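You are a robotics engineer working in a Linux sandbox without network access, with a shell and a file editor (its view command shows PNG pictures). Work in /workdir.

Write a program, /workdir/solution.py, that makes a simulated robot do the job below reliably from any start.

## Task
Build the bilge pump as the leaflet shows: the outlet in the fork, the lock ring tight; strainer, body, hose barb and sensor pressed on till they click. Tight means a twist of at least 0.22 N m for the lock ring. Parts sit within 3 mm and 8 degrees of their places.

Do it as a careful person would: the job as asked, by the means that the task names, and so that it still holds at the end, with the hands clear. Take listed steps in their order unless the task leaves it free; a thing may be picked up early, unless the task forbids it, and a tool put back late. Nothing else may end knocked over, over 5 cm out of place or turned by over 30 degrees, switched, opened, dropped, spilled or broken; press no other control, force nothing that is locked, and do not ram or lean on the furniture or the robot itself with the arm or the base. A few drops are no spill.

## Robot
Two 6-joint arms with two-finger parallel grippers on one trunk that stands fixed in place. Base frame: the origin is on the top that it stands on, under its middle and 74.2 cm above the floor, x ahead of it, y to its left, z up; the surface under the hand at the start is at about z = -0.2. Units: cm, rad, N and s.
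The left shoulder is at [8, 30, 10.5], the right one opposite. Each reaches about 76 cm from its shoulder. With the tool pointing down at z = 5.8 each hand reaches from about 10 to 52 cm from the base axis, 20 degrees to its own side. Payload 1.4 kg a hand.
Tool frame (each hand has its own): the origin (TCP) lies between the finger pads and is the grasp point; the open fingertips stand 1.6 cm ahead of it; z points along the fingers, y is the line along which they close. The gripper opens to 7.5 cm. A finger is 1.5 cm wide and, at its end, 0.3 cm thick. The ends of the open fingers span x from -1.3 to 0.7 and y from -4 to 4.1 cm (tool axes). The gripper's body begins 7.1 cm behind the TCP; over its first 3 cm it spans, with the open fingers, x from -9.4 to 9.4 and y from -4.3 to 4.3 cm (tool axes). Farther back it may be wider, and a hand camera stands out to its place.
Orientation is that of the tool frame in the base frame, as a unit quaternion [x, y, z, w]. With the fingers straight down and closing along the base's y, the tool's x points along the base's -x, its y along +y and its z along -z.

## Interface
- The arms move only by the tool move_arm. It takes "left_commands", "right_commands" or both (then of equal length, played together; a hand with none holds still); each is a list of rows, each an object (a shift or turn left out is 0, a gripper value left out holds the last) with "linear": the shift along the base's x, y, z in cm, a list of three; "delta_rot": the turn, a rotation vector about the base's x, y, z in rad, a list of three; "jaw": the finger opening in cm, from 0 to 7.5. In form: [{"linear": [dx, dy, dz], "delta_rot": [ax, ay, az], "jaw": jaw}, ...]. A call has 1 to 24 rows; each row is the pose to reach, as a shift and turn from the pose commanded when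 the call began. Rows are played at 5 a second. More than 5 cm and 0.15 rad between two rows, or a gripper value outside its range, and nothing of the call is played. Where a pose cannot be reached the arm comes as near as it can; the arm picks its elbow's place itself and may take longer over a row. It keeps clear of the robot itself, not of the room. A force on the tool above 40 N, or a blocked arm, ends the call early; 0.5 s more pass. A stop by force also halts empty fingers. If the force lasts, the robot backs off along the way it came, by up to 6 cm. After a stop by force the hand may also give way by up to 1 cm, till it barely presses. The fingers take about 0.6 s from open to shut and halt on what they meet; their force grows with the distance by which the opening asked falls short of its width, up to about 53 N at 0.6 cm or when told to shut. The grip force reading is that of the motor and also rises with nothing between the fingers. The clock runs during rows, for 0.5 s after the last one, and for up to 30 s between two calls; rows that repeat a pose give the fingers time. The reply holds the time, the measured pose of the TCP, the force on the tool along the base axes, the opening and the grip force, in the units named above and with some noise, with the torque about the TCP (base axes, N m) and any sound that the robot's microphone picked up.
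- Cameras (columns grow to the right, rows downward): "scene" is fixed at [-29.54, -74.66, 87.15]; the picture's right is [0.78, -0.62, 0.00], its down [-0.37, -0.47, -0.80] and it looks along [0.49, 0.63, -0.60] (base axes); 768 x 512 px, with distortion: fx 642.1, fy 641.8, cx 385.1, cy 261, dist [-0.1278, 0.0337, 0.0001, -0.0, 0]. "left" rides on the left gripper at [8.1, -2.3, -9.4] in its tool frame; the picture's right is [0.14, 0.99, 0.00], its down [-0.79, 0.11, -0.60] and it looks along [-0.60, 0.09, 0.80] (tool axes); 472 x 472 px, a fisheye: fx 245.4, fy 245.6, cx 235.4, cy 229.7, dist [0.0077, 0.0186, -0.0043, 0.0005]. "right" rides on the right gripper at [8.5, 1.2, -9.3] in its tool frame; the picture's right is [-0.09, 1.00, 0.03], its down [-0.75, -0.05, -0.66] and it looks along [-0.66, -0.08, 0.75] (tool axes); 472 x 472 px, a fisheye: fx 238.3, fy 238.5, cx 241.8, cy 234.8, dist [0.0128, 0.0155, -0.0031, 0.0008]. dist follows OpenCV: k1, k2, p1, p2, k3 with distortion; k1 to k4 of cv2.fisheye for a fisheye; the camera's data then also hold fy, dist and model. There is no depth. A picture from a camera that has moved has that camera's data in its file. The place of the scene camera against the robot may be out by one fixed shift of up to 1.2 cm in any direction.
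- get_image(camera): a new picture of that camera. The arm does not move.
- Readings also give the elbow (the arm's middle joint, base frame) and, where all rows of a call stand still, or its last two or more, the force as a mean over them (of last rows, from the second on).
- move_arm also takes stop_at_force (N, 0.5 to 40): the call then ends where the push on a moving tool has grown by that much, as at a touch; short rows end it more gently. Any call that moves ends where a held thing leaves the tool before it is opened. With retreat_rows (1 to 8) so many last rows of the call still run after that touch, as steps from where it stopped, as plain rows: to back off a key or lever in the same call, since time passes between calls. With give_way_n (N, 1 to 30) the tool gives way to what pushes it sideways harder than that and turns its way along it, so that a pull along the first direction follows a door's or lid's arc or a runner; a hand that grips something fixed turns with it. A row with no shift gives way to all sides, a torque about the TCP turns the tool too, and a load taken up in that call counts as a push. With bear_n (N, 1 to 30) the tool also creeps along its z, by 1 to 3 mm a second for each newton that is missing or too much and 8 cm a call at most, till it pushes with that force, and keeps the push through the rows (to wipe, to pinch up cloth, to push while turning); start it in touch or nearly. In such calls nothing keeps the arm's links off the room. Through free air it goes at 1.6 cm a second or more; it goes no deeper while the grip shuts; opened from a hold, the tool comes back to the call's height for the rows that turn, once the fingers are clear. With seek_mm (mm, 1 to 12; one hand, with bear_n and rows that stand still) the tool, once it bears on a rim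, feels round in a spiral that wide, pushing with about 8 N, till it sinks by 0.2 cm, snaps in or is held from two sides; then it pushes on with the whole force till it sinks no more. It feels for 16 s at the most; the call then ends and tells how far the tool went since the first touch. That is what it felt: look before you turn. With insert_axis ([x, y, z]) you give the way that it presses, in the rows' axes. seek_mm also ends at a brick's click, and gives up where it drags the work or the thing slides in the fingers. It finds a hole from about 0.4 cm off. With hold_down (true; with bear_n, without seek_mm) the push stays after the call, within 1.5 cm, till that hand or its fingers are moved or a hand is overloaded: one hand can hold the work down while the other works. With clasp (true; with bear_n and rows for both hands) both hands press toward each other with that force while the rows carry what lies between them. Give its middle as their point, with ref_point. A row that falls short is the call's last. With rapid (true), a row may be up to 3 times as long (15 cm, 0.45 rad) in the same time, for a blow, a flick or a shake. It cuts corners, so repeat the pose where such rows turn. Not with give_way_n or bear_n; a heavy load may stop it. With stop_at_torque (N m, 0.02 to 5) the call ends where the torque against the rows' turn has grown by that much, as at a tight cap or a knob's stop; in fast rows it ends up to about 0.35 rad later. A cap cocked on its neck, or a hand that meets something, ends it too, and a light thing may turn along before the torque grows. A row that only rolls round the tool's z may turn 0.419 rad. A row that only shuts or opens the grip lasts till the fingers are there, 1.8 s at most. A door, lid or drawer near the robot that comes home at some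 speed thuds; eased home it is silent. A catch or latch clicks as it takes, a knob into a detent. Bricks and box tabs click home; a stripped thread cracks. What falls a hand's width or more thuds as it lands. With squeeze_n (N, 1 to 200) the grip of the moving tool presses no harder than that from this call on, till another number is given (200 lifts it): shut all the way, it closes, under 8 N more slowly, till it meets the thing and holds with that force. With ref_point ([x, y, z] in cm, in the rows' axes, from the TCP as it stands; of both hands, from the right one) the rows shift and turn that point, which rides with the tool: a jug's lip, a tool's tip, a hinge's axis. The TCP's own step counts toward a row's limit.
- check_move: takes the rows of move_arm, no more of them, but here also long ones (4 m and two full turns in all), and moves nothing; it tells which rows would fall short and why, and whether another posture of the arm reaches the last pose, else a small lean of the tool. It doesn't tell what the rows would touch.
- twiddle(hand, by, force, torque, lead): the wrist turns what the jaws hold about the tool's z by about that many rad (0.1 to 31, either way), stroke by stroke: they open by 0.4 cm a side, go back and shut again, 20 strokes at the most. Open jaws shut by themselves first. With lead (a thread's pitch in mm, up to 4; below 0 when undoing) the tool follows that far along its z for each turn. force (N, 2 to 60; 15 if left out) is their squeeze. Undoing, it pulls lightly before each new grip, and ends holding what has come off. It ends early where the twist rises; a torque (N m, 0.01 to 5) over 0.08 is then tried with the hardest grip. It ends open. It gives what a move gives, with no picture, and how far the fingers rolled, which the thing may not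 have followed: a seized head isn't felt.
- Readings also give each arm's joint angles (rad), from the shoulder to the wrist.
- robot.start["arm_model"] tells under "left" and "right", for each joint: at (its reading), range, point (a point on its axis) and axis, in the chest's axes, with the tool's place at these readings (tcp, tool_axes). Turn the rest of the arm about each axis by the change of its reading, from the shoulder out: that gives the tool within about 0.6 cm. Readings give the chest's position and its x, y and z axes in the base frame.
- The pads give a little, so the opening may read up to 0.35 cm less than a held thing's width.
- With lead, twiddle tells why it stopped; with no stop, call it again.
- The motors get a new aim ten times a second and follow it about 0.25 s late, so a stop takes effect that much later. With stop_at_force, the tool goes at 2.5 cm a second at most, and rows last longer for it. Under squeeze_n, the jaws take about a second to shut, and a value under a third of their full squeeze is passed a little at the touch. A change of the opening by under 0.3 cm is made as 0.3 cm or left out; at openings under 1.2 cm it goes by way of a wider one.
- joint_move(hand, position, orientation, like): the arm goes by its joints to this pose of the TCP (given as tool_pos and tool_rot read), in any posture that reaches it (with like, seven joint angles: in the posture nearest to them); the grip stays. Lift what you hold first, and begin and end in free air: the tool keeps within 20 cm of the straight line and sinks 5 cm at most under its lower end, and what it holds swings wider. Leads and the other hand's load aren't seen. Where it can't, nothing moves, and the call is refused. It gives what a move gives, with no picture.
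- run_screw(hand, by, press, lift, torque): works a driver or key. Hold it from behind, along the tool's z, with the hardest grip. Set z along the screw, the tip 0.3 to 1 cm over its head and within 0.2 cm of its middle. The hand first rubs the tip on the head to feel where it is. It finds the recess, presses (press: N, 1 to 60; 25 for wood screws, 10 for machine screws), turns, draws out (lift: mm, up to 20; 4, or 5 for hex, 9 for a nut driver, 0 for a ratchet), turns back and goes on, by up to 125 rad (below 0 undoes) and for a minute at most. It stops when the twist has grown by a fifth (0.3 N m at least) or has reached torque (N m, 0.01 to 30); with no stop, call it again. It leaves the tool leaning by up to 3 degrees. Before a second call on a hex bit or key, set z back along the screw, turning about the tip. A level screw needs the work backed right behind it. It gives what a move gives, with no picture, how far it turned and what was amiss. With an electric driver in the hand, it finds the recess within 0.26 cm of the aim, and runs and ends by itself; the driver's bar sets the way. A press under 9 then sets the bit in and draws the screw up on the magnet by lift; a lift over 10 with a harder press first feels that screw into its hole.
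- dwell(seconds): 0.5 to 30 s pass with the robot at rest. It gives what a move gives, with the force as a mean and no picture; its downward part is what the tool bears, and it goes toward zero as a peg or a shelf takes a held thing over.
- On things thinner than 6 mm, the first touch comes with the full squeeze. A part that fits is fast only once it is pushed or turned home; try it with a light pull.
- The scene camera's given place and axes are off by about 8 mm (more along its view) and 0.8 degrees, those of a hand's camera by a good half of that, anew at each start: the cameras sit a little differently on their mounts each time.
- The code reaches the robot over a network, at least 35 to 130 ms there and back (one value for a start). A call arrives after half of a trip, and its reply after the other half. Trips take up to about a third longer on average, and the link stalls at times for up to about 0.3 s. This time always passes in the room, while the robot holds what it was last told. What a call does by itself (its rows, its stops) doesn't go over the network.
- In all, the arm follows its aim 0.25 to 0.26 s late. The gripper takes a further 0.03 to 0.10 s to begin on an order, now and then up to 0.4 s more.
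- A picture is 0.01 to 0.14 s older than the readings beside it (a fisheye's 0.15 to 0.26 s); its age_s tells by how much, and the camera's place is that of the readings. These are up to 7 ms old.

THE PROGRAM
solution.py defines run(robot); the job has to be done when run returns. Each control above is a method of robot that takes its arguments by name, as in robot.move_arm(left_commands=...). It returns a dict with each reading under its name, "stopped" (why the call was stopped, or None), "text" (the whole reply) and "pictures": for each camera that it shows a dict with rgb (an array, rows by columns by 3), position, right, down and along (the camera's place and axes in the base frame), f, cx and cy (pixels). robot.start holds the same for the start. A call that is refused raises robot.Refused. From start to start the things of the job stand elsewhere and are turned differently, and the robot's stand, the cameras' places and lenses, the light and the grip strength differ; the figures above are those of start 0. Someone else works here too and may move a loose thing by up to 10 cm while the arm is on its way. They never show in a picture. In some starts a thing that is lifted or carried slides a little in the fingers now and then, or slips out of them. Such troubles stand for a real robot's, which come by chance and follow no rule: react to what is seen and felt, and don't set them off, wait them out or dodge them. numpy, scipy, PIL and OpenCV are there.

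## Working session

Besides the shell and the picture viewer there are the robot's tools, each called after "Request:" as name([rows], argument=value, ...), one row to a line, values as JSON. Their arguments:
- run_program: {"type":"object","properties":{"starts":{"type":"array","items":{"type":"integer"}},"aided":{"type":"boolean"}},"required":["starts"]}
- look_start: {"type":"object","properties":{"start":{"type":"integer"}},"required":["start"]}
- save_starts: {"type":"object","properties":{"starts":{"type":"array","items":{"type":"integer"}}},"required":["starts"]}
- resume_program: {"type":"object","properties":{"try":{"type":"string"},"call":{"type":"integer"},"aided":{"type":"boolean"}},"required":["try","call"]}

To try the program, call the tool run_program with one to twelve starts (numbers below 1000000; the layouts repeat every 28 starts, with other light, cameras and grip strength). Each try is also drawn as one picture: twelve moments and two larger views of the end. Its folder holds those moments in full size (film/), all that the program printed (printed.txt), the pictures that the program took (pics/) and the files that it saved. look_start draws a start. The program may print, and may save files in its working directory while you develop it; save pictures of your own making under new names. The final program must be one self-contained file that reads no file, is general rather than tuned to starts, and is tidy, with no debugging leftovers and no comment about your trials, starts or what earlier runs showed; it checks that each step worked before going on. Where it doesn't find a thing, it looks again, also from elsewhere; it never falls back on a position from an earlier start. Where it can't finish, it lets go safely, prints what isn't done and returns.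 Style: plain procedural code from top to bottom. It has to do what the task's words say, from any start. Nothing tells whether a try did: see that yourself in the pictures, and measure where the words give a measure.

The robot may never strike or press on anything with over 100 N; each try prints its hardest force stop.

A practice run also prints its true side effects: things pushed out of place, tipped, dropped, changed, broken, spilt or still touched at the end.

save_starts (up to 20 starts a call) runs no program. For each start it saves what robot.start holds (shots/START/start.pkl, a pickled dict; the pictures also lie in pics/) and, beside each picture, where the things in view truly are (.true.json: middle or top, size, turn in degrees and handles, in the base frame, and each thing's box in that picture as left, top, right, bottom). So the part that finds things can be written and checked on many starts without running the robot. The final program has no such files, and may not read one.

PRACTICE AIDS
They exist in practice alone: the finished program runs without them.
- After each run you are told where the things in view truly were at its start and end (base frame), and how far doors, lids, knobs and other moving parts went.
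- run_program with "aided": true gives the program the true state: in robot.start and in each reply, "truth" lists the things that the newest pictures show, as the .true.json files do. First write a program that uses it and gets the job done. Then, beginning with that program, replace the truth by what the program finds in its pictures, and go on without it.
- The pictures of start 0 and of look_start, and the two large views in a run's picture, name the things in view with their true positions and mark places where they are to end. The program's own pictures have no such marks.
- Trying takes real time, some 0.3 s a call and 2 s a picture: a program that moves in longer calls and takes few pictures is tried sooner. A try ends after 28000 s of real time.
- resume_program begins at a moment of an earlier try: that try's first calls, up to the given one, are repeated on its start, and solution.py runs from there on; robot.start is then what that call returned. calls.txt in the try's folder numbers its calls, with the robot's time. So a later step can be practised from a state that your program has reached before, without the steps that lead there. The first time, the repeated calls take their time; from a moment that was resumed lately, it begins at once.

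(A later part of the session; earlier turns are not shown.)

```bash
cd /workdir && cat src/40_kinematics.py src/50_vision.py
```

```text
# ---------------------------------------------------------------- arms and their calibration
# The joint readings are off by errors that are learnt from pictures of the plate. The estimate
# holds the plate (x, y, z, yaw), the log of the scale, and five rows of six errors for each arm:
# joint offsets, sag, backlash, the twist of its base and the twist of its tool.

JOINTS = [0, 1, 3, 4, 5, 6]
DOWN = np.diag([-1.0, 1, -1])
ERROR_SIGMAS = np.array([[0.02, 0.02, 0.02, 0.04, 0.04, 0.04], [1e-4, 0.02, 0.02, 0.02, 0.01, 1e-4], [0.002] * 6,
                         [0.4] * 3 + [0.007] * 3, [0.06] * 3 + [0.004] * 3])


def frame_of(axes, position):
    u, _, v = np.linalg.svd(np.array(axes, float).T)
    return pose(u @ v, position)


def camera_reading(picture):
    return frame_of([picture["right"], picture["down"], picture["along"]], picture["position"])


def make_arm(start, name, first_error):
    model, chest = start["arm_model"][name], np.array(start["chest position"])
    at, limits, points, axes = (np.array(model[key])[JOINTS] for key in ("at", "range", "point", "axis"))
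    tool = frame_of(model["tool_axes"], model["tcp"] + chest)
    mount = inv(tool) @ camera_reading(start["pictures"][name])
    return SimpleNamespace(name=name, side=1 if name == "left" else -1, at=at, limits=limits, points=points + chest,
                           axes=unit(axes), tool=tool, given_mount=mount, mount=mount, gains=np.ones(3), wood=None,
                           errors=slice(first_error, first_error + ERROR_SIGMAS.size), q=at.copy(), aim=at.copy(),
                           play=np.zeros(6), jaw=start[name + "_gripper_width"], held=None)


def forward(arm, q):
    """The tool's pose and Jacobian at these joint angles."""
    T, axes, points = np.eye(4), [], []
    for axis, point, angle in zip(arm.axes, arm.points, q - arm.at):
        axes.append(T[:3, :3] @ axis)
        points.append(apply(T, point))
        R = rot(axis * angle)
        T = T @ pose(R, point - R @ point)
    T = T @ arm.tool
    return T, np.vstack([np.cross(axes, T[:3, 3] - points).T, np.transpose(axes)])


def angle_about(axis, a, b):
    return np.arctan2(np.linalg.det([axis, a, b]), a @ b - (axis @ a) * (axis @ b))


def inverse(arm, T):
    """The joint angles of a tool pose, or None beyond the arm's length."""
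    base, shoulder, elbow, wrist, p4, p5 = arm.points
    up, pitch_axis, _, _, yaw_axis, roll_axis = arm.axes
    centre = p5 + roll_axis * ((p4 - p5) @ roll_axis)
    motion = T @ inv(arm.tool)
    swing = angle_about(up, centre - base, apply(motion, centre) - base)
    back = rot(-up * swing)
    M, normal = back @ motion[:3, :3], np.cross(pitch_axis, [roll_axis, back @ motion[:3, :3] @ roll_axis])
    new_yaw_axis = unit(normal[1]) * np.sign(normal[0] @ yaw_axis)
    pitch = angle_about(pitch_axis, yaw_axis, new_yaw_axis)
    pitched = rot(pitch_axis * pitch)
    span = back @ (apply(motion, centre) - base) + base + pitched @ (wrist - centre) - shoulder
    upper, fore = elbow - shoulder, wrist - elbow
    cosine = (span @ span - upper @ upper - fore @ fore) / (2 * np.sqrt((upper @ upper) * (fore @ fore)))
    if abs(cosine) > 1:
        return None
    bend = np.arccos(cosine) - angle_about(pitch_axis, upper, fore)
    lean = angle_about(pitch_axis, upper + rot(pitch_axis * bend) @ fore, span)
    return arm.at + [swing, lean, bend, pitch - lean - bend,
                     angle_about(yaw_axis, roll_axis, pitched.T @ M @ roll_axis),
                     angle_about(roll_axis, M.T @ new_yaw_axis, yaw_axis)]


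def joint_room(arm, q):
    return -1.0 if q is None else min((q - arm.limits[:, 0]).min(), (arm.limits[:, 1] - q).min())


def gravity_levers(arm, q):
    T, J = forward(arm, q)
    weight = T[:3, :3] @ [-4.4, 0, -14]
    return (J[2] + J[3] * weight[1] - J[4] * weight[0]) / 30


def true_tool(arm, estimate, q, play):
    offsets, sag, backlash, base, tool = estimate[arm.errors].reshape(-1, 6)
    return twist(base) @ forward(arm, q + offsets + sag * gravity_levers(arm, q) + backlash * play)[0] @ twist(tool)


def tool_pose(job, arm):
    return true_tool(arm, job.estimate, arm.q, arm.play)


def joints_for(job, arm, T, play=0):
    """The joint readings at which the tool truly has the pose T, or None."""
    offsets, sag, backlash, base, tool = job.estimate[arm.errors].reshape(-1, 6)
    q = inverse(arm, inv(twist(base)) @ T @ inv(twist(tool)))
    return None if q is None else q - offsets - sag * gravity_levers(arm, q - offsets) - backlash * play


def plate_pose(estimate):
    return upright(estimate[:3], estimate[3])


def camera_pose(view, estimate):
    return true_tool(view.arm, estimate, view.q, view.play) @ view.arm.mount


def plate_in_view(job, view):
    """Where a view should show the plate, the Jacobian of that by the estimate, and its noise."""
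    def predict(estimate):
        T = inv(camera_pose(view, estimate)) @ plate_pose(estimate)
        return pose(T[:3, :3], T[:3, 3] * job.scale / np.exp(estimate[4]))

    T, J = predict(job.estimate), np.zeros((6, len(job.estimate)))
    for i in np.r_[0:5, view.arm.errors]:
        J[:, i] = untwist(inv(T) @ predict(job.estimate + 1e-5 * np.eye(len(job.estimate))[i])) / 1e-5
    A = adjoint(inv(T))
    return T, J, A @ spread(0.05, 0.05, 0.05, 0.003, 0.003, 0.003) @ A.T


def learn(job, view, sighting):
    """One Kalman step on the estimate from a sighting of the plate."""
    prior = job.estimate
    for _ in range(3):
        T, J, noise = plate_in_view(job, view)
        gain = job.cov @ J.T @ np.linalg.inv(J @ job.cov @ J.T + noise + sighting.cov)
        job.estimate = prior + gain @ (untwist(inv(T) @ sighting.pose) + J @ (job.estimate - prior))
    job.cov = job.cov - gain @ J @ job.cov
    job.cov = (job.cov + job.cov.T) / 2


# ---------------------------------------------------------------- fitting shapes to pictures
# Poses here are given in the camera's frame, and their covariances in the shape's own frame.

PIXEL, FIELD = 1 / 240, 1.07  # rad: one pixel, and the fisheye's usable half angle
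PLAIN = (WHITE, GREY, STEEL)


def project(lens, X):
    r = np.hypot(X[..., 0], X[..., 1]) + 1e-9
    angle = np.arctan2(r, X[..., 2])
    k, a = [float(c) for c in lens["dist"]], angle * angle
    d = angle * (1 + a * (k[0] + a * (k[1] + a * (k[2] + a * k[3])))) / r
    return np.stack([lens["cx"] + lens["f"] * d * X[..., 0], lens["cy"] + lens["fy"] * d * X[..., 1]], -1)


def sample(view, image, X, mode=cv2.INTER_LINEAR):
    """The image's values towards the points X (rows by columns by 3)."""
    return cv2.remap(image, project(view.lens, X.astype(np.float32)).astype(np.float32), None, mode)


def ramp(x, zero, one):
    return np.clip((x - zero) / (one - zero), 0, 1)


def paint_maps(rgb, wood):
    """How much each pixel looks like each paint, from 0 to 255; NONE stands for the bare table."""
    hue, saturation, value = cv2.split(cv2.cvtColor(rgb + 6, cv2.COLOR_RGB2HSV))
    tint = (rgb + 6) / (rgb + 6).mean(2, keepdims=True) - 1
    woody = tint @ wood / (wood @ wood)
    table = ramp(np.linalg.norm(tint - wood, axis=2) / (0.05 + 0.3 * np.linalg.norm(wood)), 1.3, 0.7)
    value = value / np.median(value[table >= min(0.9, table.max())])
    wood_saturation = 1 - (1 + wood.min()) / (1 + wood.max())
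    vivid = ramp(saturation, max(wood_saturation + 0.05, 0.4), max(wood_saturation + 0.17, 0.6))
    plain = ramp(woody, 0.75, 0.35) * ramp(saturation, 0.45, 0.3)

    def hued(middle, width):
        return ramp(np.abs((hue - middle + 180) % 360 - 180), width + 8, width)

    maps = {NONE: table * ramp(value, 0.3, 0.5),
            BLACK: ramp(value, 0.65, 0.4) * ramp(saturation, 0.65, 0.5),
            WHITE: plain * ramp(value, 0.45, 0.8),
            GREY: plain * ramp(value, 0.15, 0.35) * ramp(value, 1.5, 1.1),
            STEEL: plain * ramp(value, 0.3, 0.5),
            BLUE: hued(222, 25) * ramp(saturation, 0.25, 0.45),
            RED: hued(0, 17) * ramp(saturation, 0.4, 0.6),
            GREEN: hued(140, 35) * ramp(saturation, 0.25, 0.45),
            YELLOW: hued(51, 15) * vivid * ramp(value, 0.4, 0.7),
            ORANGE: hued(25, 15) * vivid * ramp(value, 0.4, 0.7)}
    return {paint: (255 * m).astype(np.uint8) for paint, m in maps.items()}


def make_view(arm, picture):
    rgb = picture["rgb"].astype(np.float32) * arm.gains.astype(np.float32)
    return SimpleNamespace(
        arm=arm, lens=picture, q=inverse(arm, camera_reading(picture) @ inv(arm.given_mount)),
        play=arm.play.copy(), paints=paint_maps(cv2.GaussianBlur(rgb, None, 0.7), arm.wood),
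        lab=cv2.cvtColor(rgb / 280, cv2.COLOR_RGB2Lab) * np.float32([1, 1.3, 1.3]),
        hand=placed(finger_shapes(arm.side, arm.jaw) + palm_shapes(arm.side), inv(arm.mount)))


def in_sight(view, blockers, X, margin):
    """Which of the points X lie in the picture, over margin pixels away from anything in front."""
    rays, distance = unit(X), np.linalg.norm(X, axis=1)
    around = unit(rays + margin * PIXEL * np.array([[[1, 1, 0]], [[1, -1, 0]], [[-1, 1, 0]], [[-1, -1, 0]]]))
    depth = cast(blockers, np.zeros(3), around.reshape(-1, 3))[0].reshape(4, -1).min(0)
    pixels = project(view.lens, X)
    framed = ((pixels > 4) & (pixels < np.array(view.lab.shape[1::-1]) - 5)).all(1)
    return (depth > distance) & framed & (rays[:, 2] > np.cos(FIELD))


def edgelets(view, shape, blockers, backdrop, step):
    """The visible edge points of a shape: where they are, their normals and the paints on both sides."""
    eye = np.zeros(3)
    points, tangents = (np.vstack(a) for a in zip(*[outline(solid, eye, step) for solid in shape]))
    rays, distance = unit(points), np.linalg.norm(points, axis=1)
    normals = unit(np.cross(rays, tangents))
    depth, paint = (a.reshape(3, -1) for a in
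                    cast(shape + backdrop, eye, np.vstack([rays - 2e-4 * normals, rays + 2e-4 * normals, rays])))
    keep = np.flatnonzero((np.abs(depth[:2].min(0) - distance) < 0.3) & (depth[2] > distance - 0.02))
    whole = len(keep)
    keep = keep[in_sight(view, blockers, points[keep], 2.5)]
    return SimpleNamespace(points=points[keep], rays=rays[keep], normals=normals[keep], distance=distance[keep],
                           paints=paint[:2, keep], seen=len(keep) / max(whole, 1))


def paint_scores(view, shape, T, twists, blockers, backdrop, width):
    """How well the picture's colours match the shape at each of the twisted poses, from -1 to 1."""
    solids = placed(shape, T)
    edges = edgelets(view, solids, blockers, backdrop, 6 * PIXEL * np.linalg.norm(T[:3, 3]))
    border = np.flatnonzero(edges.paints[0] != edges.paints[1])
    border = border[::1 + len(border) // 90]
    scores, total = np.zeros(len(twists)), 1e-9
    if len(border) < 6:
        return scores
    offsets = np.array([-width, -(width + 1) / 2, -1.2, 1.2, (width + 1) / 2, width])[:, None, None] * PIXEL
    X = (unit(edges.rays[border] + offsets * edges.normals[border]) * edges.distance[border, None]).reshape(-1, 3)
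    X = X[in_sight(view, blockers, X, 1.5)]
    own, labels = cast(solids, np.zeros(3), unit(X))[1], cast(solids + backdrop, np.zeros(3), unit(X))[1]
    turns = T[:3, :3] @ Rotation.from_rotvec(twists[:, 3:]).as_matrix()
    moved = apply(inv(T), X) @ turns.transpose(0, 2, 1) + apply(T, twists[:, :3])[:, None]
    pixels = project(view.lens, moved.astype(np.float32)).astype(np.float32)
    for paint in set(own) - {NONE}:
        inside, outside = (own == paint) & (labels == paint), ~np.isin(labels, PLAIN if paint in PLAIN else paint)
        if min(inside.sum(), outside.sum()) > 3:
            values = cv2.remap(view.paints[paint], pixels, None, cv2.INTER_LINEAR) / np.float32(255)
            scores += inside.sum() * (values[:, inside].mean(1) - values[:, outside].mean(1))
            total += inside.sum()
    return scores / total


def search(view, shape, guesses, cov, blockers, backdrop):
    """The pose near one of the guesses at which the colours match best."""
    random = np.random.default_rng(0)
    trials = [(0, T, cov) for T in guesses]
    for width, kept in ((9, 3), (6, 2), (4, 1), (3, 1)):
        for i, (_, T, C) in enumerate(trials):
            twists = random.multivariate_normal(np.zeros(6), C, 300, method="eigh", check_valid="ignore")
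            twists[0] = 0
            scores = paint_scores(view, shape, T, twists, blockers, backdrop, width)
            best = twists[np.argsort(-scores, kind="stable")[:15]]
            trials[i] = scores.max(), T @ twist(best[0]), np.cov(best.T) + 0.1 * C
        trials = sorted(trials, key=lambda trial: -trial[0])[:kept]
    return trials[0][1]


def edge_offsets(view, edges, reach):
    """For each edgelet the offset in pixels to the likeliest edge of the picture, and a weight."""
    steps = np.arange(-np.ceil(2 * reach) - 2, np.ceil(2 * reach) + 2.1, 0.5)
    X = edges.rays[:, None] + edges.normals[:, None] * steps[:, None] * PIXEL
    along = np.cross(edges.normals, edges.rays)[:, None] * 1.5 * PIXEL
    lab = sum(sample(view, view.lab, X + k * along, cv2.INTER_CUBIC) for k in (-1, 0, 1)) / 3
    slope = np.linalg.norm(lab[:, 4:] + lab[:, 3:-1] - lab[:, 1:-3] - lab[:, :-4], axis=2) / 3
    left, middle, right, steps = slope[:, :-2], slope[:, 1:-1], slope[:, 2:], steps[3:-3]
    merit = (middle >= left) * (middle > right) * middle ** 2.5 / (middle ** 2 + 16) * np.exp(-0.5 * (steps / reach) ** 2)
    best = np.arange(len(merit)), merit.argmax(1)
    a, b, c = left[best], middle[best], right[best]
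    offsets = steps[best[1]] + 0.5 * np.clip(0.5 * (a - c) / (a - 2 * b + c - 1e-9), -1, 1)
    return offsets, (merit[best] > 0) * b ** 2 / (b ** 2 + 9) * np.exp(-0.5 * (offsets / reach) ** 2)


def fit(view, shape, guesses, cov, blockers, backdrop=(), coarse=True):
    """Finds a shape near one of the guessed poses: by its colours first, then by its edges."""
    backdrop = list(backdrop)
    T = search(view, shape, guesses, cov, blockers, backdrop) if coarse else guesses[0]
    prior = min(guesses, key=lambda guess: np.linalg.norm(untwist(inv(T) @ guess)[3:]))
    stiffness = np.linalg.inv(cov + 1e-9 * np.eye(6))
    for reach in (2.5, 1.7, 1.2, 1.0, 1.0):
        edges = edgelets(view, placed(shape, T), blockers, backdrop, 3 * PIXEL * np.linalg.norm(T[:3, 3]))
        if len(edges.points) < 10:
            return SimpleNamespace(pose=T, cov=cov, seen=0, colour=0, edges=0, score=0, count=0)
        offsets, weights = edge_offsets(view, edges, reach)
        border = np.where(edges.paints[0] != edges.paints[1], 1, 0.4)
        normals = edges.normals @ T[:3, :3]
        J = np.c_[normals, np.cross(apply(inv(T), edges.points), normals)] / (PIXEL * edges.distance[:, None])
        information = J.T @ (J * (weights * border)[:, None])
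        pull = J.T @ (weights * border * offsets) + stiffness @ untwist(inv(T) @ prior)
        T = T @ twist(np.linalg.solve(information + stiffness, pull))
    colour = paint_scores(view, shape, T, np.zeros((1, 6)), blockers, backdrop, 4)[0]
    support = np.average(weights, weights=border)
    return SimpleNamespace(pose=T, cov=np.linalg.inv(information + 0.1 * np.eye(6)), seen=edges.seen, colour=colour,
                           edges=support, score=max(colour, 0) * support, count=len(weights))


def calibrate_camera(arm, pictures):
    """White balance from the gripper's housing, the table's tint, and the camera's place from the fingers."""
    def colours(picture, X):
        return sample(SimpleNamespace(lens=picture), picture["rgb"].astype(np.float32), X).reshape(-1, 3)

    picture = dict(pictures[0], rgb=np.mean([p["rgb"] for p in pictures], 0))
    housing = np.array([[(-1.8, y, z) for y in np.linspace(-1, 1, 15)] for z in np.linspace(-12, -8.5, 25)])
    grey = colours(picture, apply(inv(arm.mount), housing)).mean(0) / [1.04, 1, 0.95]
    arm.gains = grey.mean() / grey
    below = np.array([[(x, y, -1) for x in np.linspace(-0.7, 0.7, 30)] for y in np.linspace(-0.7, 0.7, 30)])
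    ground = np.vstack([colours(p, below @ camera_reading(p)[:3, :3]) for p in pictures]) * arm.gains + 6
    ground = ground[ground.max(1) > 50]
    arm.wood = np.median(ground / ground.mean(1, keepdims=True) - 1, 0).astype(np.float32)
    view, T = make_view(arm, picture), inv(arm.given_mount)
    fingers = finger_shapes(arm.side, arm.jaw)
    cuff = [block(BLACK, (-9, 0.7), (4.8 * arm.side, 7 * arm.side), (-7, -4.3))]
    edges = edgelets(view, placed(fingers, T), placed(palm_shapes(arm.side), T), [], 0.35)
    border = edges.paints[0] != edges.paints[1]
    outward = (edges.normals * np.where(edges.paints[1] == NONE, 0.12, -0.12)[:, None])[border]
    shifts = np.array(list(itertools.product(np.arange(-1.44, 1.45, 0.12), repeat=3)))
    brightness = np.log(cv2.GaussianBlur(view.lab[..., 0], None, 1) + 8)
    outer, inner = (sample(view, brightness, edges.points[border] + k * outward + shifts[:, None]) for k in (1, -1))
    T = shift(*shifts[np.clip(outer - inner, -0.2, 0.5).sum(1).argmax()]) @ T
    for _ in range(2):
        found = fit(view, fingers, [T], spread(0.3, 0.3, 0.3, 0.004, 0.004, 0.004),
                    placed(palm_shapes(arm.side) + cuff, T), coarse=False)
        T = found.pose
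    arm.mount = inv(T)
    return found
```

```bash
cd /workdir && cat src/60_scene.py src/70_motion.py
```

```text
# ---------------------------------------------------------------- finding things on the table

PUMP = pump_shapes()
CELL, MARGINS = 0.4, (0, 0.4, 0.8, 1.6)
GRID = np.stack(np.meshgrid(np.arange(-10, 75, CELL), np.arange(-65, 80, CELL), [0.0], indexing="ij"), -1)[:, :, 0]


def set_scale(job):
    job.scale = np.exp(job.estimate[4])
    job.shapes = {name: scaled(shape, job.scale) for name, shape in PUMP.items()}


def solids_of(job, names, T=np.eye(4)):
    return [solid for name in names for solid in placed(job.shapes[name], T @ job.places[name])]


def resting(job, name, tilt):
    """The pose of a part that rests with this tilt at the origin of the table."""
    R = pose(rot([0, tilt, 0]))
    if not tilt:
        return R
    points = np.vstack([outline(solid, np.array([0, 99.0, 0]), 0.2)[0] for solid in placed(job.shapes[name], R)])
    return shift(-(points[:, 0].min() + points[:, 0].max()) / 2, 0, -points[:, 2].min()) @ R


def robot_solids(job):
    """The camera pole and the arms' feet."""
    solids = [lathe(GREY, [(0, 0), (r, 0), (r, top), (0, top)]) for r, top in ((5.5, 5), (3.9, 10), (2.2, 30))]
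    for arm in job.arms:
        solids += placed([block(GREY, (-4.4, 4.4), (-11, 11), (0, 1.5)), lathe(GREY, [(0, 0), (4, 0), (4, 14), (0, 14)])],
                         shift(*arm.points[0, :2]))
    return placed(solids, shift(z=job.estimate[2]))


def pump_solids(job):
    """The plate with all that is built on it, in the plate's frame."""
    return job.shapes["plate"] + [solid for name, seat in job.built.items() for solid in placed(job.shapes[name], seat)]


def surroundings(job, name):
    """The pump and all loose parts but this one, in the base frame."""
    return placed(pump_solids(job), plate_pose(job.estimate)) + solids_of(job, set(job.places) - {name})


def uncovered(view, solids, margin):
    """A mask of the pixels that are over margin away from these solids."""
    mask = np.ones(view.lab.shape[:2], np.float32)
    for solid in solids:
        X = outline(solid, np.zeros(3), 0.5)[0]
        X = X[unit(X)[:, 2] > 0.2]
        if len(X) > 2:
            cv2.fillConvexPoly(mask, cv2.convexHull(project(view.lens, X).astype(np.int32)), 0)
    return cv2.erode(mask, np.ones((2 * margin + 1,) * 2))


def on_grid(job, view, image, height):
    """An image laid on the table's grid at this height, and the weight of each cell."""
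    X = apply(inv(camera_pose(view, job.estimate)), GRID + [0, 0, job.estimate[2] + height]).astype(np.float32)
    distance = np.linalg.norm(X, axis=2)
    values = sample(view, np.dstack([image / np.float32(255), uncovered(view, view.hand, 3)]), X)
    return values[..., 0], values[..., 1] * (X[..., 2] > np.cos(FIELD) * distance) * (30 / distance) ** 3


def patches(job, name, views, count, known=()):
    """The likeliest places of a thing, by its paint, leaving out what known solids cover."""
    paint, inner, outer, height, _ = LOOKS[name]
    total = weight = 0
    for view in views:
        mask = uncovered(view, placed(known, inv(camera_pose(view, job.estimate))), 1)
        values, weights = on_grid(job, view, view.paints[paint] * mask, height)
        total, weight = total + values * weights, weight + weights
    steps = np.arange(-int((1.6 * outer + 1.5) / CELL), int((1.6 * outer + 1.5) / CELL) + 1) * CELL
    r = np.hypot(*np.meshgrid(steps, steps))

    def mean_over(region):
        kernel = (region / region.sum()).astype(np.float32)
        return cv2.filter2D(total, -1, kernel) / (cv2.filter2D(weight, -1, kernel) + 0.1)

    surround = (r < inner - 0.6) | (r > outer + 0.8) & (r <= steps[-1])
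    response = mean_over((r >= inner) & (r <= outer)) - 1.5 * mean_over(surround)
    found, least = [], max(0.05, 0.3 * response.max())
    while len(found) < count and response.max() > least:
        found.append(GRID.reshape(-1, 3)[response.argmax()] + [0, 0, job.estimate[2]])
        response[np.linalg.norm(GRID[..., :2] - found[-1][:2], axis=2) < outer + 2] = 0
    return found


def fit_on_table(job, view, name, spot, tilt, sigma):
    """Fits a part that rests near this spot; the result's place is given in the base frame."""
    eye, rest = camera_pose(view, job.estimate), resting(job, name, tilt)
    count = 12 if tilt else LOOKS[name][4]
    guesses = [inv(eye) @ upright(spot, 2 * np.pi * i / count) @ rest for i in range(count)]
    A = adjoint(inv(rest))
    cov = A @ spread(sigma, sigma, 0.2, 0.01, 0.06 if tilt else 0.01, 0.2 if count > 1 else 1e-3) @ A.T
    scenery = placed(surroundings(job, name), inv(eye))
    found = fit(view, job.shapes[name], guesses, cov, view.hand + scenery, scenery)
    found.place = eye @ found.pose
    return found


def sight_plate(job, view):
    """Fits the plate with all that is built on it, learns from it, and returns the sighting or None."""
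    T, J, noise = plate_in_view(job, view)
    cov = J @ job.cov @ J.T + noise
    blockers = view.hand + solids_of(job, job.places, inv(camera_pose(view, job.estimate)))
    found = fit(view, pump_solids(job), [T], 2 * cov, blockers)
    if found.count < 80 or found.colour < 0.3 or found.edges < 0.4:
        return None
    learn(job, view, found)
    found.pose[:3, 3] *= np.exp(job.estimate[4]) / job.scale
    set_scale(job)
    return found


def find_plate(job, views):
    """Finds the plate and calibrates both arms on it."""
    trials = []
    for view in views:
        eye = camera_pose(view, job.estimate)
        for spot in patches(job, "plate", [view], 1, robot_solids(job)):
            guesses = [inv(eye) @ upright(spot, yaw) @ shift(-5.5) for yaw in np.arange(12) * np.pi / 6]
            A = adjoint(shift(5.5))
            found = fit(view, job.shapes["plate"], guesses, A @ spread(2, 1.2, 1.2, 0.04, 0.04, 0.2) @ A.T, view.hand)
            trials.append((found.score * found.seen, view, eye @ found.pose, found))
    score, view, T, found = max(trials, key=lambda trial: trial[0], default=(0, None, None, None))
    if score < 0.25:
        return False
    job.estimate[:4] = np.r_[T[:2, 3], job.estimate[2], heading(T[:3, 0])]
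    learn(job, view, found)
    corners = np.array(list(itertools.product((-5.0, 2, 9, 16), (-5, 0, 5), [0])))
    for view in best_views(job, views, apply(T, corners), []):
        sight_plate(job, view)
    return True


def best_views(job, views, points, scenery):
    """The views that show these points, the best first."""
    merits = []
    for view in views:
        T = inv(camera_pose(view, job.estimate))
        seen = in_sight(view, view.hand + placed(scenery, T), apply(T, points), 2).mean()
        merits.append(seen ** 2 / np.linalg.norm(apply(T, points.mean(0))))
    return [views[i] for i in np.argsort(merits)[::-1] if merits[i] > 0.006]


def find_part(job, name, views):
    """Looks for a part in these views and notes its place; tells whether it was found."""
    best, scenery = 0.15, surroundings(job, name)
    job.places.pop(name, None)
    for spot in patches(job, name, views, 5, robot_solids(job) + scenery[LOOKS[name][0] not in (WHITE, GREY):]):
        around = spot + LOOKS[name][2] * np.array([(1, 0, 0.7), (-1, 0, 0.7), (0, 1, 0.7), (0, -1, 0.7), (0, 0, 1)])
        chosen = best_views(job, views, around, scenery)[:2]
        for tilt in RESTS.get(name, [0]) if chosen else ():
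            fits = [fit_on_table(job, view, name, spot, tilt, 0.8) for view in chosen]
            score = np.quantile([found.score * min(1, found.seen / 0.7) for found in fits], 0.7)
            debug("find", name, spot.round(1), tilt, [(round(f.colour, 2), round(f.edges, 2), f.count) for f in fits])
            if score > best:
                best, job.places[name] = score, max(fits, key=lambda found: found.score * found.seen).place
    return name in job.places


def map_clutter(job, views):
    """Maps the bare table, and the heights of what stands on it beside the pump's parts."""
    sums = np.zeros((3,) + GRID.shape[:2], np.float32)
    for view in views:
        known = placed(robot_solids(job) + surroundings(job, None), inv(camera_pose(view, job.estimate)))
        mask = uncovered(view, known, 4)
        for total, image in zip(sums, (255, view.paints[NONE], view.paints[WHITE])):
            total += np.prod(on_grid(job, view, image * mask, 0), 0)
    seen = sums[0] > 0.05
    job.bare = seen & (sums[1] > 0.35 * sums[0])
    taken = np.uint8(seen & ~job.bare)
    bulky = cv2.morphologyEx(taken, cv2.MORPH_OPEN, np.ones((11, 11)))
    bulky = cv2.morphologyEx(bulky, cv2.MORPH_CLOSE, np.ones((15, 15)))
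    card = cv2.blur(sums[2] * bulky, (21, 21)) > 0.5 * cv2.blur(sums[0] * bulky, (21, 21))
    leaning = 0.5 + 2 * CELL * cv2.distanceTransform(bulky, cv2.DIST_L2, 3)
    job.clutter = np.maximum(1.2 * taken, bulky * np.where(card, np.minimum(leaning, 12), 11)).astype(np.float32)


def height_maps(job, name):
    """The heights of all but this part, widened by each of the MARGINS."""
    heights = job.clutter + np.float32(job.estimate[2])
    eye = np.array([30, 0, 3000.0])
    rays = unit(GRID.reshape(-1, 3) - eye)
    tops = eye[2] + rays[:, 2] * cast(robot_solids(job) + surroundings(job, name), eye, rays)[0]
    heights = np.maximum(heights, tops.reshape(heights.shape))
    return np.array([cv2.dilate(heights, cv2.getStructuringElement(cv2.MORPH_ELLIPSE, (2 * round(m / CELL) + 1,) * 2))
                     for m in MARGINS])


def cells(points):
    return tuple(np.clip(np.rint((points[:, :2] - GRID[0, 0, :2]) / CELL), 0, np.array(GRID.shape[:2]) - 1).astype(int).T)


# ---------------------------------------------------------------- moving the arms
# A joint follows its aim only once the aim leads by its friction, and pushes back like a spring.

FRICTION = np.array([0.0042, 0.012, 0.0085, 0.0095, 0.0095, 0.0075])
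DROOP = np.array([0, -0.0025, -0.001, 0, 0, 0])
STIFFNESS = np.array([80, 80, 80, 10, 10, 10]) * 100.0  # N cm / rad
ROOM = 0.04  # rad kept from the joints' limits


class Setback(Exception):
    """A step went wrong and may be tried again."""


def note(job, reply):
    """Takes over the readings of a reply."""
    job.reply = reply
    for arm in job.arms:
        q = np.array(reply[arm.name + "_joint angles"])[JOINTS]
        T, J = forward(arm, q)
        q += np.linalg.pinv(J[:3]) @ (reply[arm.name + "_tool_pos"] - T[:3, 3])
        arm.play, arm.q = np.clip(arm.play + (q - arm.q) / 0.003, -1, 1), q
        arm.jaw = reply[arm.name + "_gripper_width"]
    debug_reply(job, reply)


def rows_for(arm, aims, jaw=None):
    origin, rows = forward(arm, arm.aim)[0], []
    for aim in aims:
        T = forward(arm, aim)[0]
        rows.append({"linear": (T - origin)[:3, 3].tolist(), "delta_rot": untwist(T @ inv(origin))[3:].tolist()})
        if jaw is not None:
            rows[-1]["jaw"] = float(np.clip(jaw, 0, 7.5))
    return rows


def in_steps(arm, waypoints, pace):
    """The way through these joint angles, in steps of at most pace cm."""
    path = []
    for a, b in zip(waypoints, waypoints[1:]):
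        speeds = np.array([forward(arm, q)[1] @ (b - a) for q in (a, (a + b) / 2, b)])
        count = max(np.linalg.norm(speeds[:, :3], axis=1).max() / pace, np.linalg.norm(speeds[:, 3:], axis=1).max() / 0.135)
        path += list(np.linspace(a, b, int(count) + 2)[1:])
    return path


def play(job, arm, aims, jaw=None, **options):
    """Plays joint aims as rows."""
    aims = in_steps(arm, [arm.aim] + [np.clip(aim, arm.limits[:, 0] + 0.005, arm.limits[:, 1] - 0.005) for aim in aims], 4.5)
    for first in range(0, len(aims), 24):
        chunk = aims[first:first + 24]
        note(job, job.robot.move_arm(**{arm.name + "_commands": rows_for(arm, chunk, jaw)}, **options))
        arm.aim = chunk[-1]
        if job.reply["stopped"] or any("out of reach" in key for key in job.reply):
            arm.aim = arm.q.copy()
            raise Setback(job.reply["stopped"] or "the arm fell short")


def follow(job, arm, waypoints, pace=4.0, jaw=None):
    """Moves through these joint angles, leading each joint by its friction."""
    aims, lead, last = [], np.zeros(6), arm.q
    for goal in waypoints:
        lead = np.clip((goal - last) / 0.002, -1, 1)
        aims += [q + DROOP + lead * FRICTION for q in in_steps(arm, [last, goal], pace)]
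        last = goal
    play(job, arm, aims, jaw)


def reach(job, arm, T, pace=1.5, jaw=None):
    """Moves the tool in a straight line."""
    here = tool_pose(job, arm)
    way = untwist(inv(here) @ T)
    poses = [here @ twist(way * k) for k in np.linspace(0, 1, int(np.linalg.norm(way * [1, 1, 1, 15, 15, 15]) / 1.5) + 2)[1:]]
    waypoints = [joints_for(job, arm, U, arm.play) for U in poses]
    if min(joint_room(arm, q) for q in waypoints) < 0:
        raise Setback("a pose is out of reach")
    follow(job, arm, waypoints, pace, jaw)


def grip(job, arm, jaw, **options):
    play(job, arm, [arm.aim] * 3, jaw, **options)


def look(job, arm):
    time.sleep(0.25)
    return make_view(arm, job.robot.get_image(camera=arm.name)["pictures"][arm.name])


def hand_points(arm, jaw):
    """Points on the outside of the fingers, the gripper's body and the camera, in the tool frame."""
    points = [(x, side * (jaw / 2 + y * (0.3 + 0.7 * (x - far) / (0.65 - far))), z) for side in (-1, 1)
              for z, far, y in ((1.5, -0.55, 0.3), (0.2, -1.7, 0.5), (-1.2, -2.9, 0.75), (-3.2, -4.7, 1.6), (-5.2, -6.5, 2.5))
              for x in np.linspace(far, 0.65, 4)]
    points += list(itertools.product((-9, -6, -3, 0), (-4.5, -1.5, 1.5, 4.5), (-6.5, -9)))
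    points += list(itertools.product((-8, -1), (-3.5, 3.5), (-13, -17)))
    return np.vstack([points, arm.mount[:3, 3] + list(itertools.product((-1.5, 2.5), (-2, 2), (-2.5, 1.5)))])


def crowding(maps, points):
    """For each of the MARGINS, how deep the points would dip into things."""
    return np.maximum(maps[(slice(None),) + cells(points)] - points[:, 2], 0).max(1)


def raised(job, arm, q, height):
    """A posture like q with the tool at this height, drawn in and leaning forward as far as that takes."""
    T = forward(arm, q)[0]
    if T[2, 3] >= height:
        return q
    outward = unit((T[:3, 3] - arm.points[0]) * [1, 1, 0])
    for k in range(12):
        high = inverse(arm, pose(rot(np.cross(outward, [0, 0, 0.04 * k])) @ T[:3, :3], np.r_[T[:2, 3], height] - 0.5 * k * outward))
        if joint_room(arm, high) > ROOM:
            return high
    return raised(job, arm, q, height - 2)


def travel(job, arm, T, jaw=None):
    """Moves the tool to a pose, over everything that stands in the way."""
    other = job.arms[arm is job.arms[0]]
    if np.abs(other.q - other.rest).max() > 0.15:
        travel_joints(job, other, other.rest)
    goal = joints_for(job, arm, T)
    if joint_room(arm, goal) < 0:
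        raise Setback("a pose is out of reach")
    travel_joints(job, arm, goal, jaw)


def travel_joints(job, arm, goal, jaw=None):
    points, maps = hand_points(arm, max(arm.jaw, jaw or 0)), height_maps(job, None)
    if arm.held:
        solids = placed(job.shapes[arm.held.name], arm.held.pose)
        points = np.vstack([points] + [outline(solid, np.zeros(3), 1)[0] for solid in solids])
    far = np.linalg.norm((forward(arm, goal)[0] - forward(arm, arm.q)[0])[:2, 3]) > 4
    routes = []
    for height in points[:, 2].max() + np.array([8, 11, 14.5] if far else [0, 8, 11, 14.5]):
        waypoints = [raised(job, arm, arm.q, height), raised(job, arm, goal, height), goal]
        path = [true_tool(arm, job.estimate, q, 0) for q in in_steps(arm, [arm.q] + waypoints, 2)]
        routes.append((max(crowding(maps, apply(shift(z=-1.5) @ U, points)).sum() for U in path) + 0.02 * height, waypoints))
    follow(job, arm, min(routes, key=lambda route: route[0])[1], jaw=jaw)
    arm.aim = arm.q + np.clip(arm.aim - arm.q, -2 * FRICTION, 2 * FRICTION)
```

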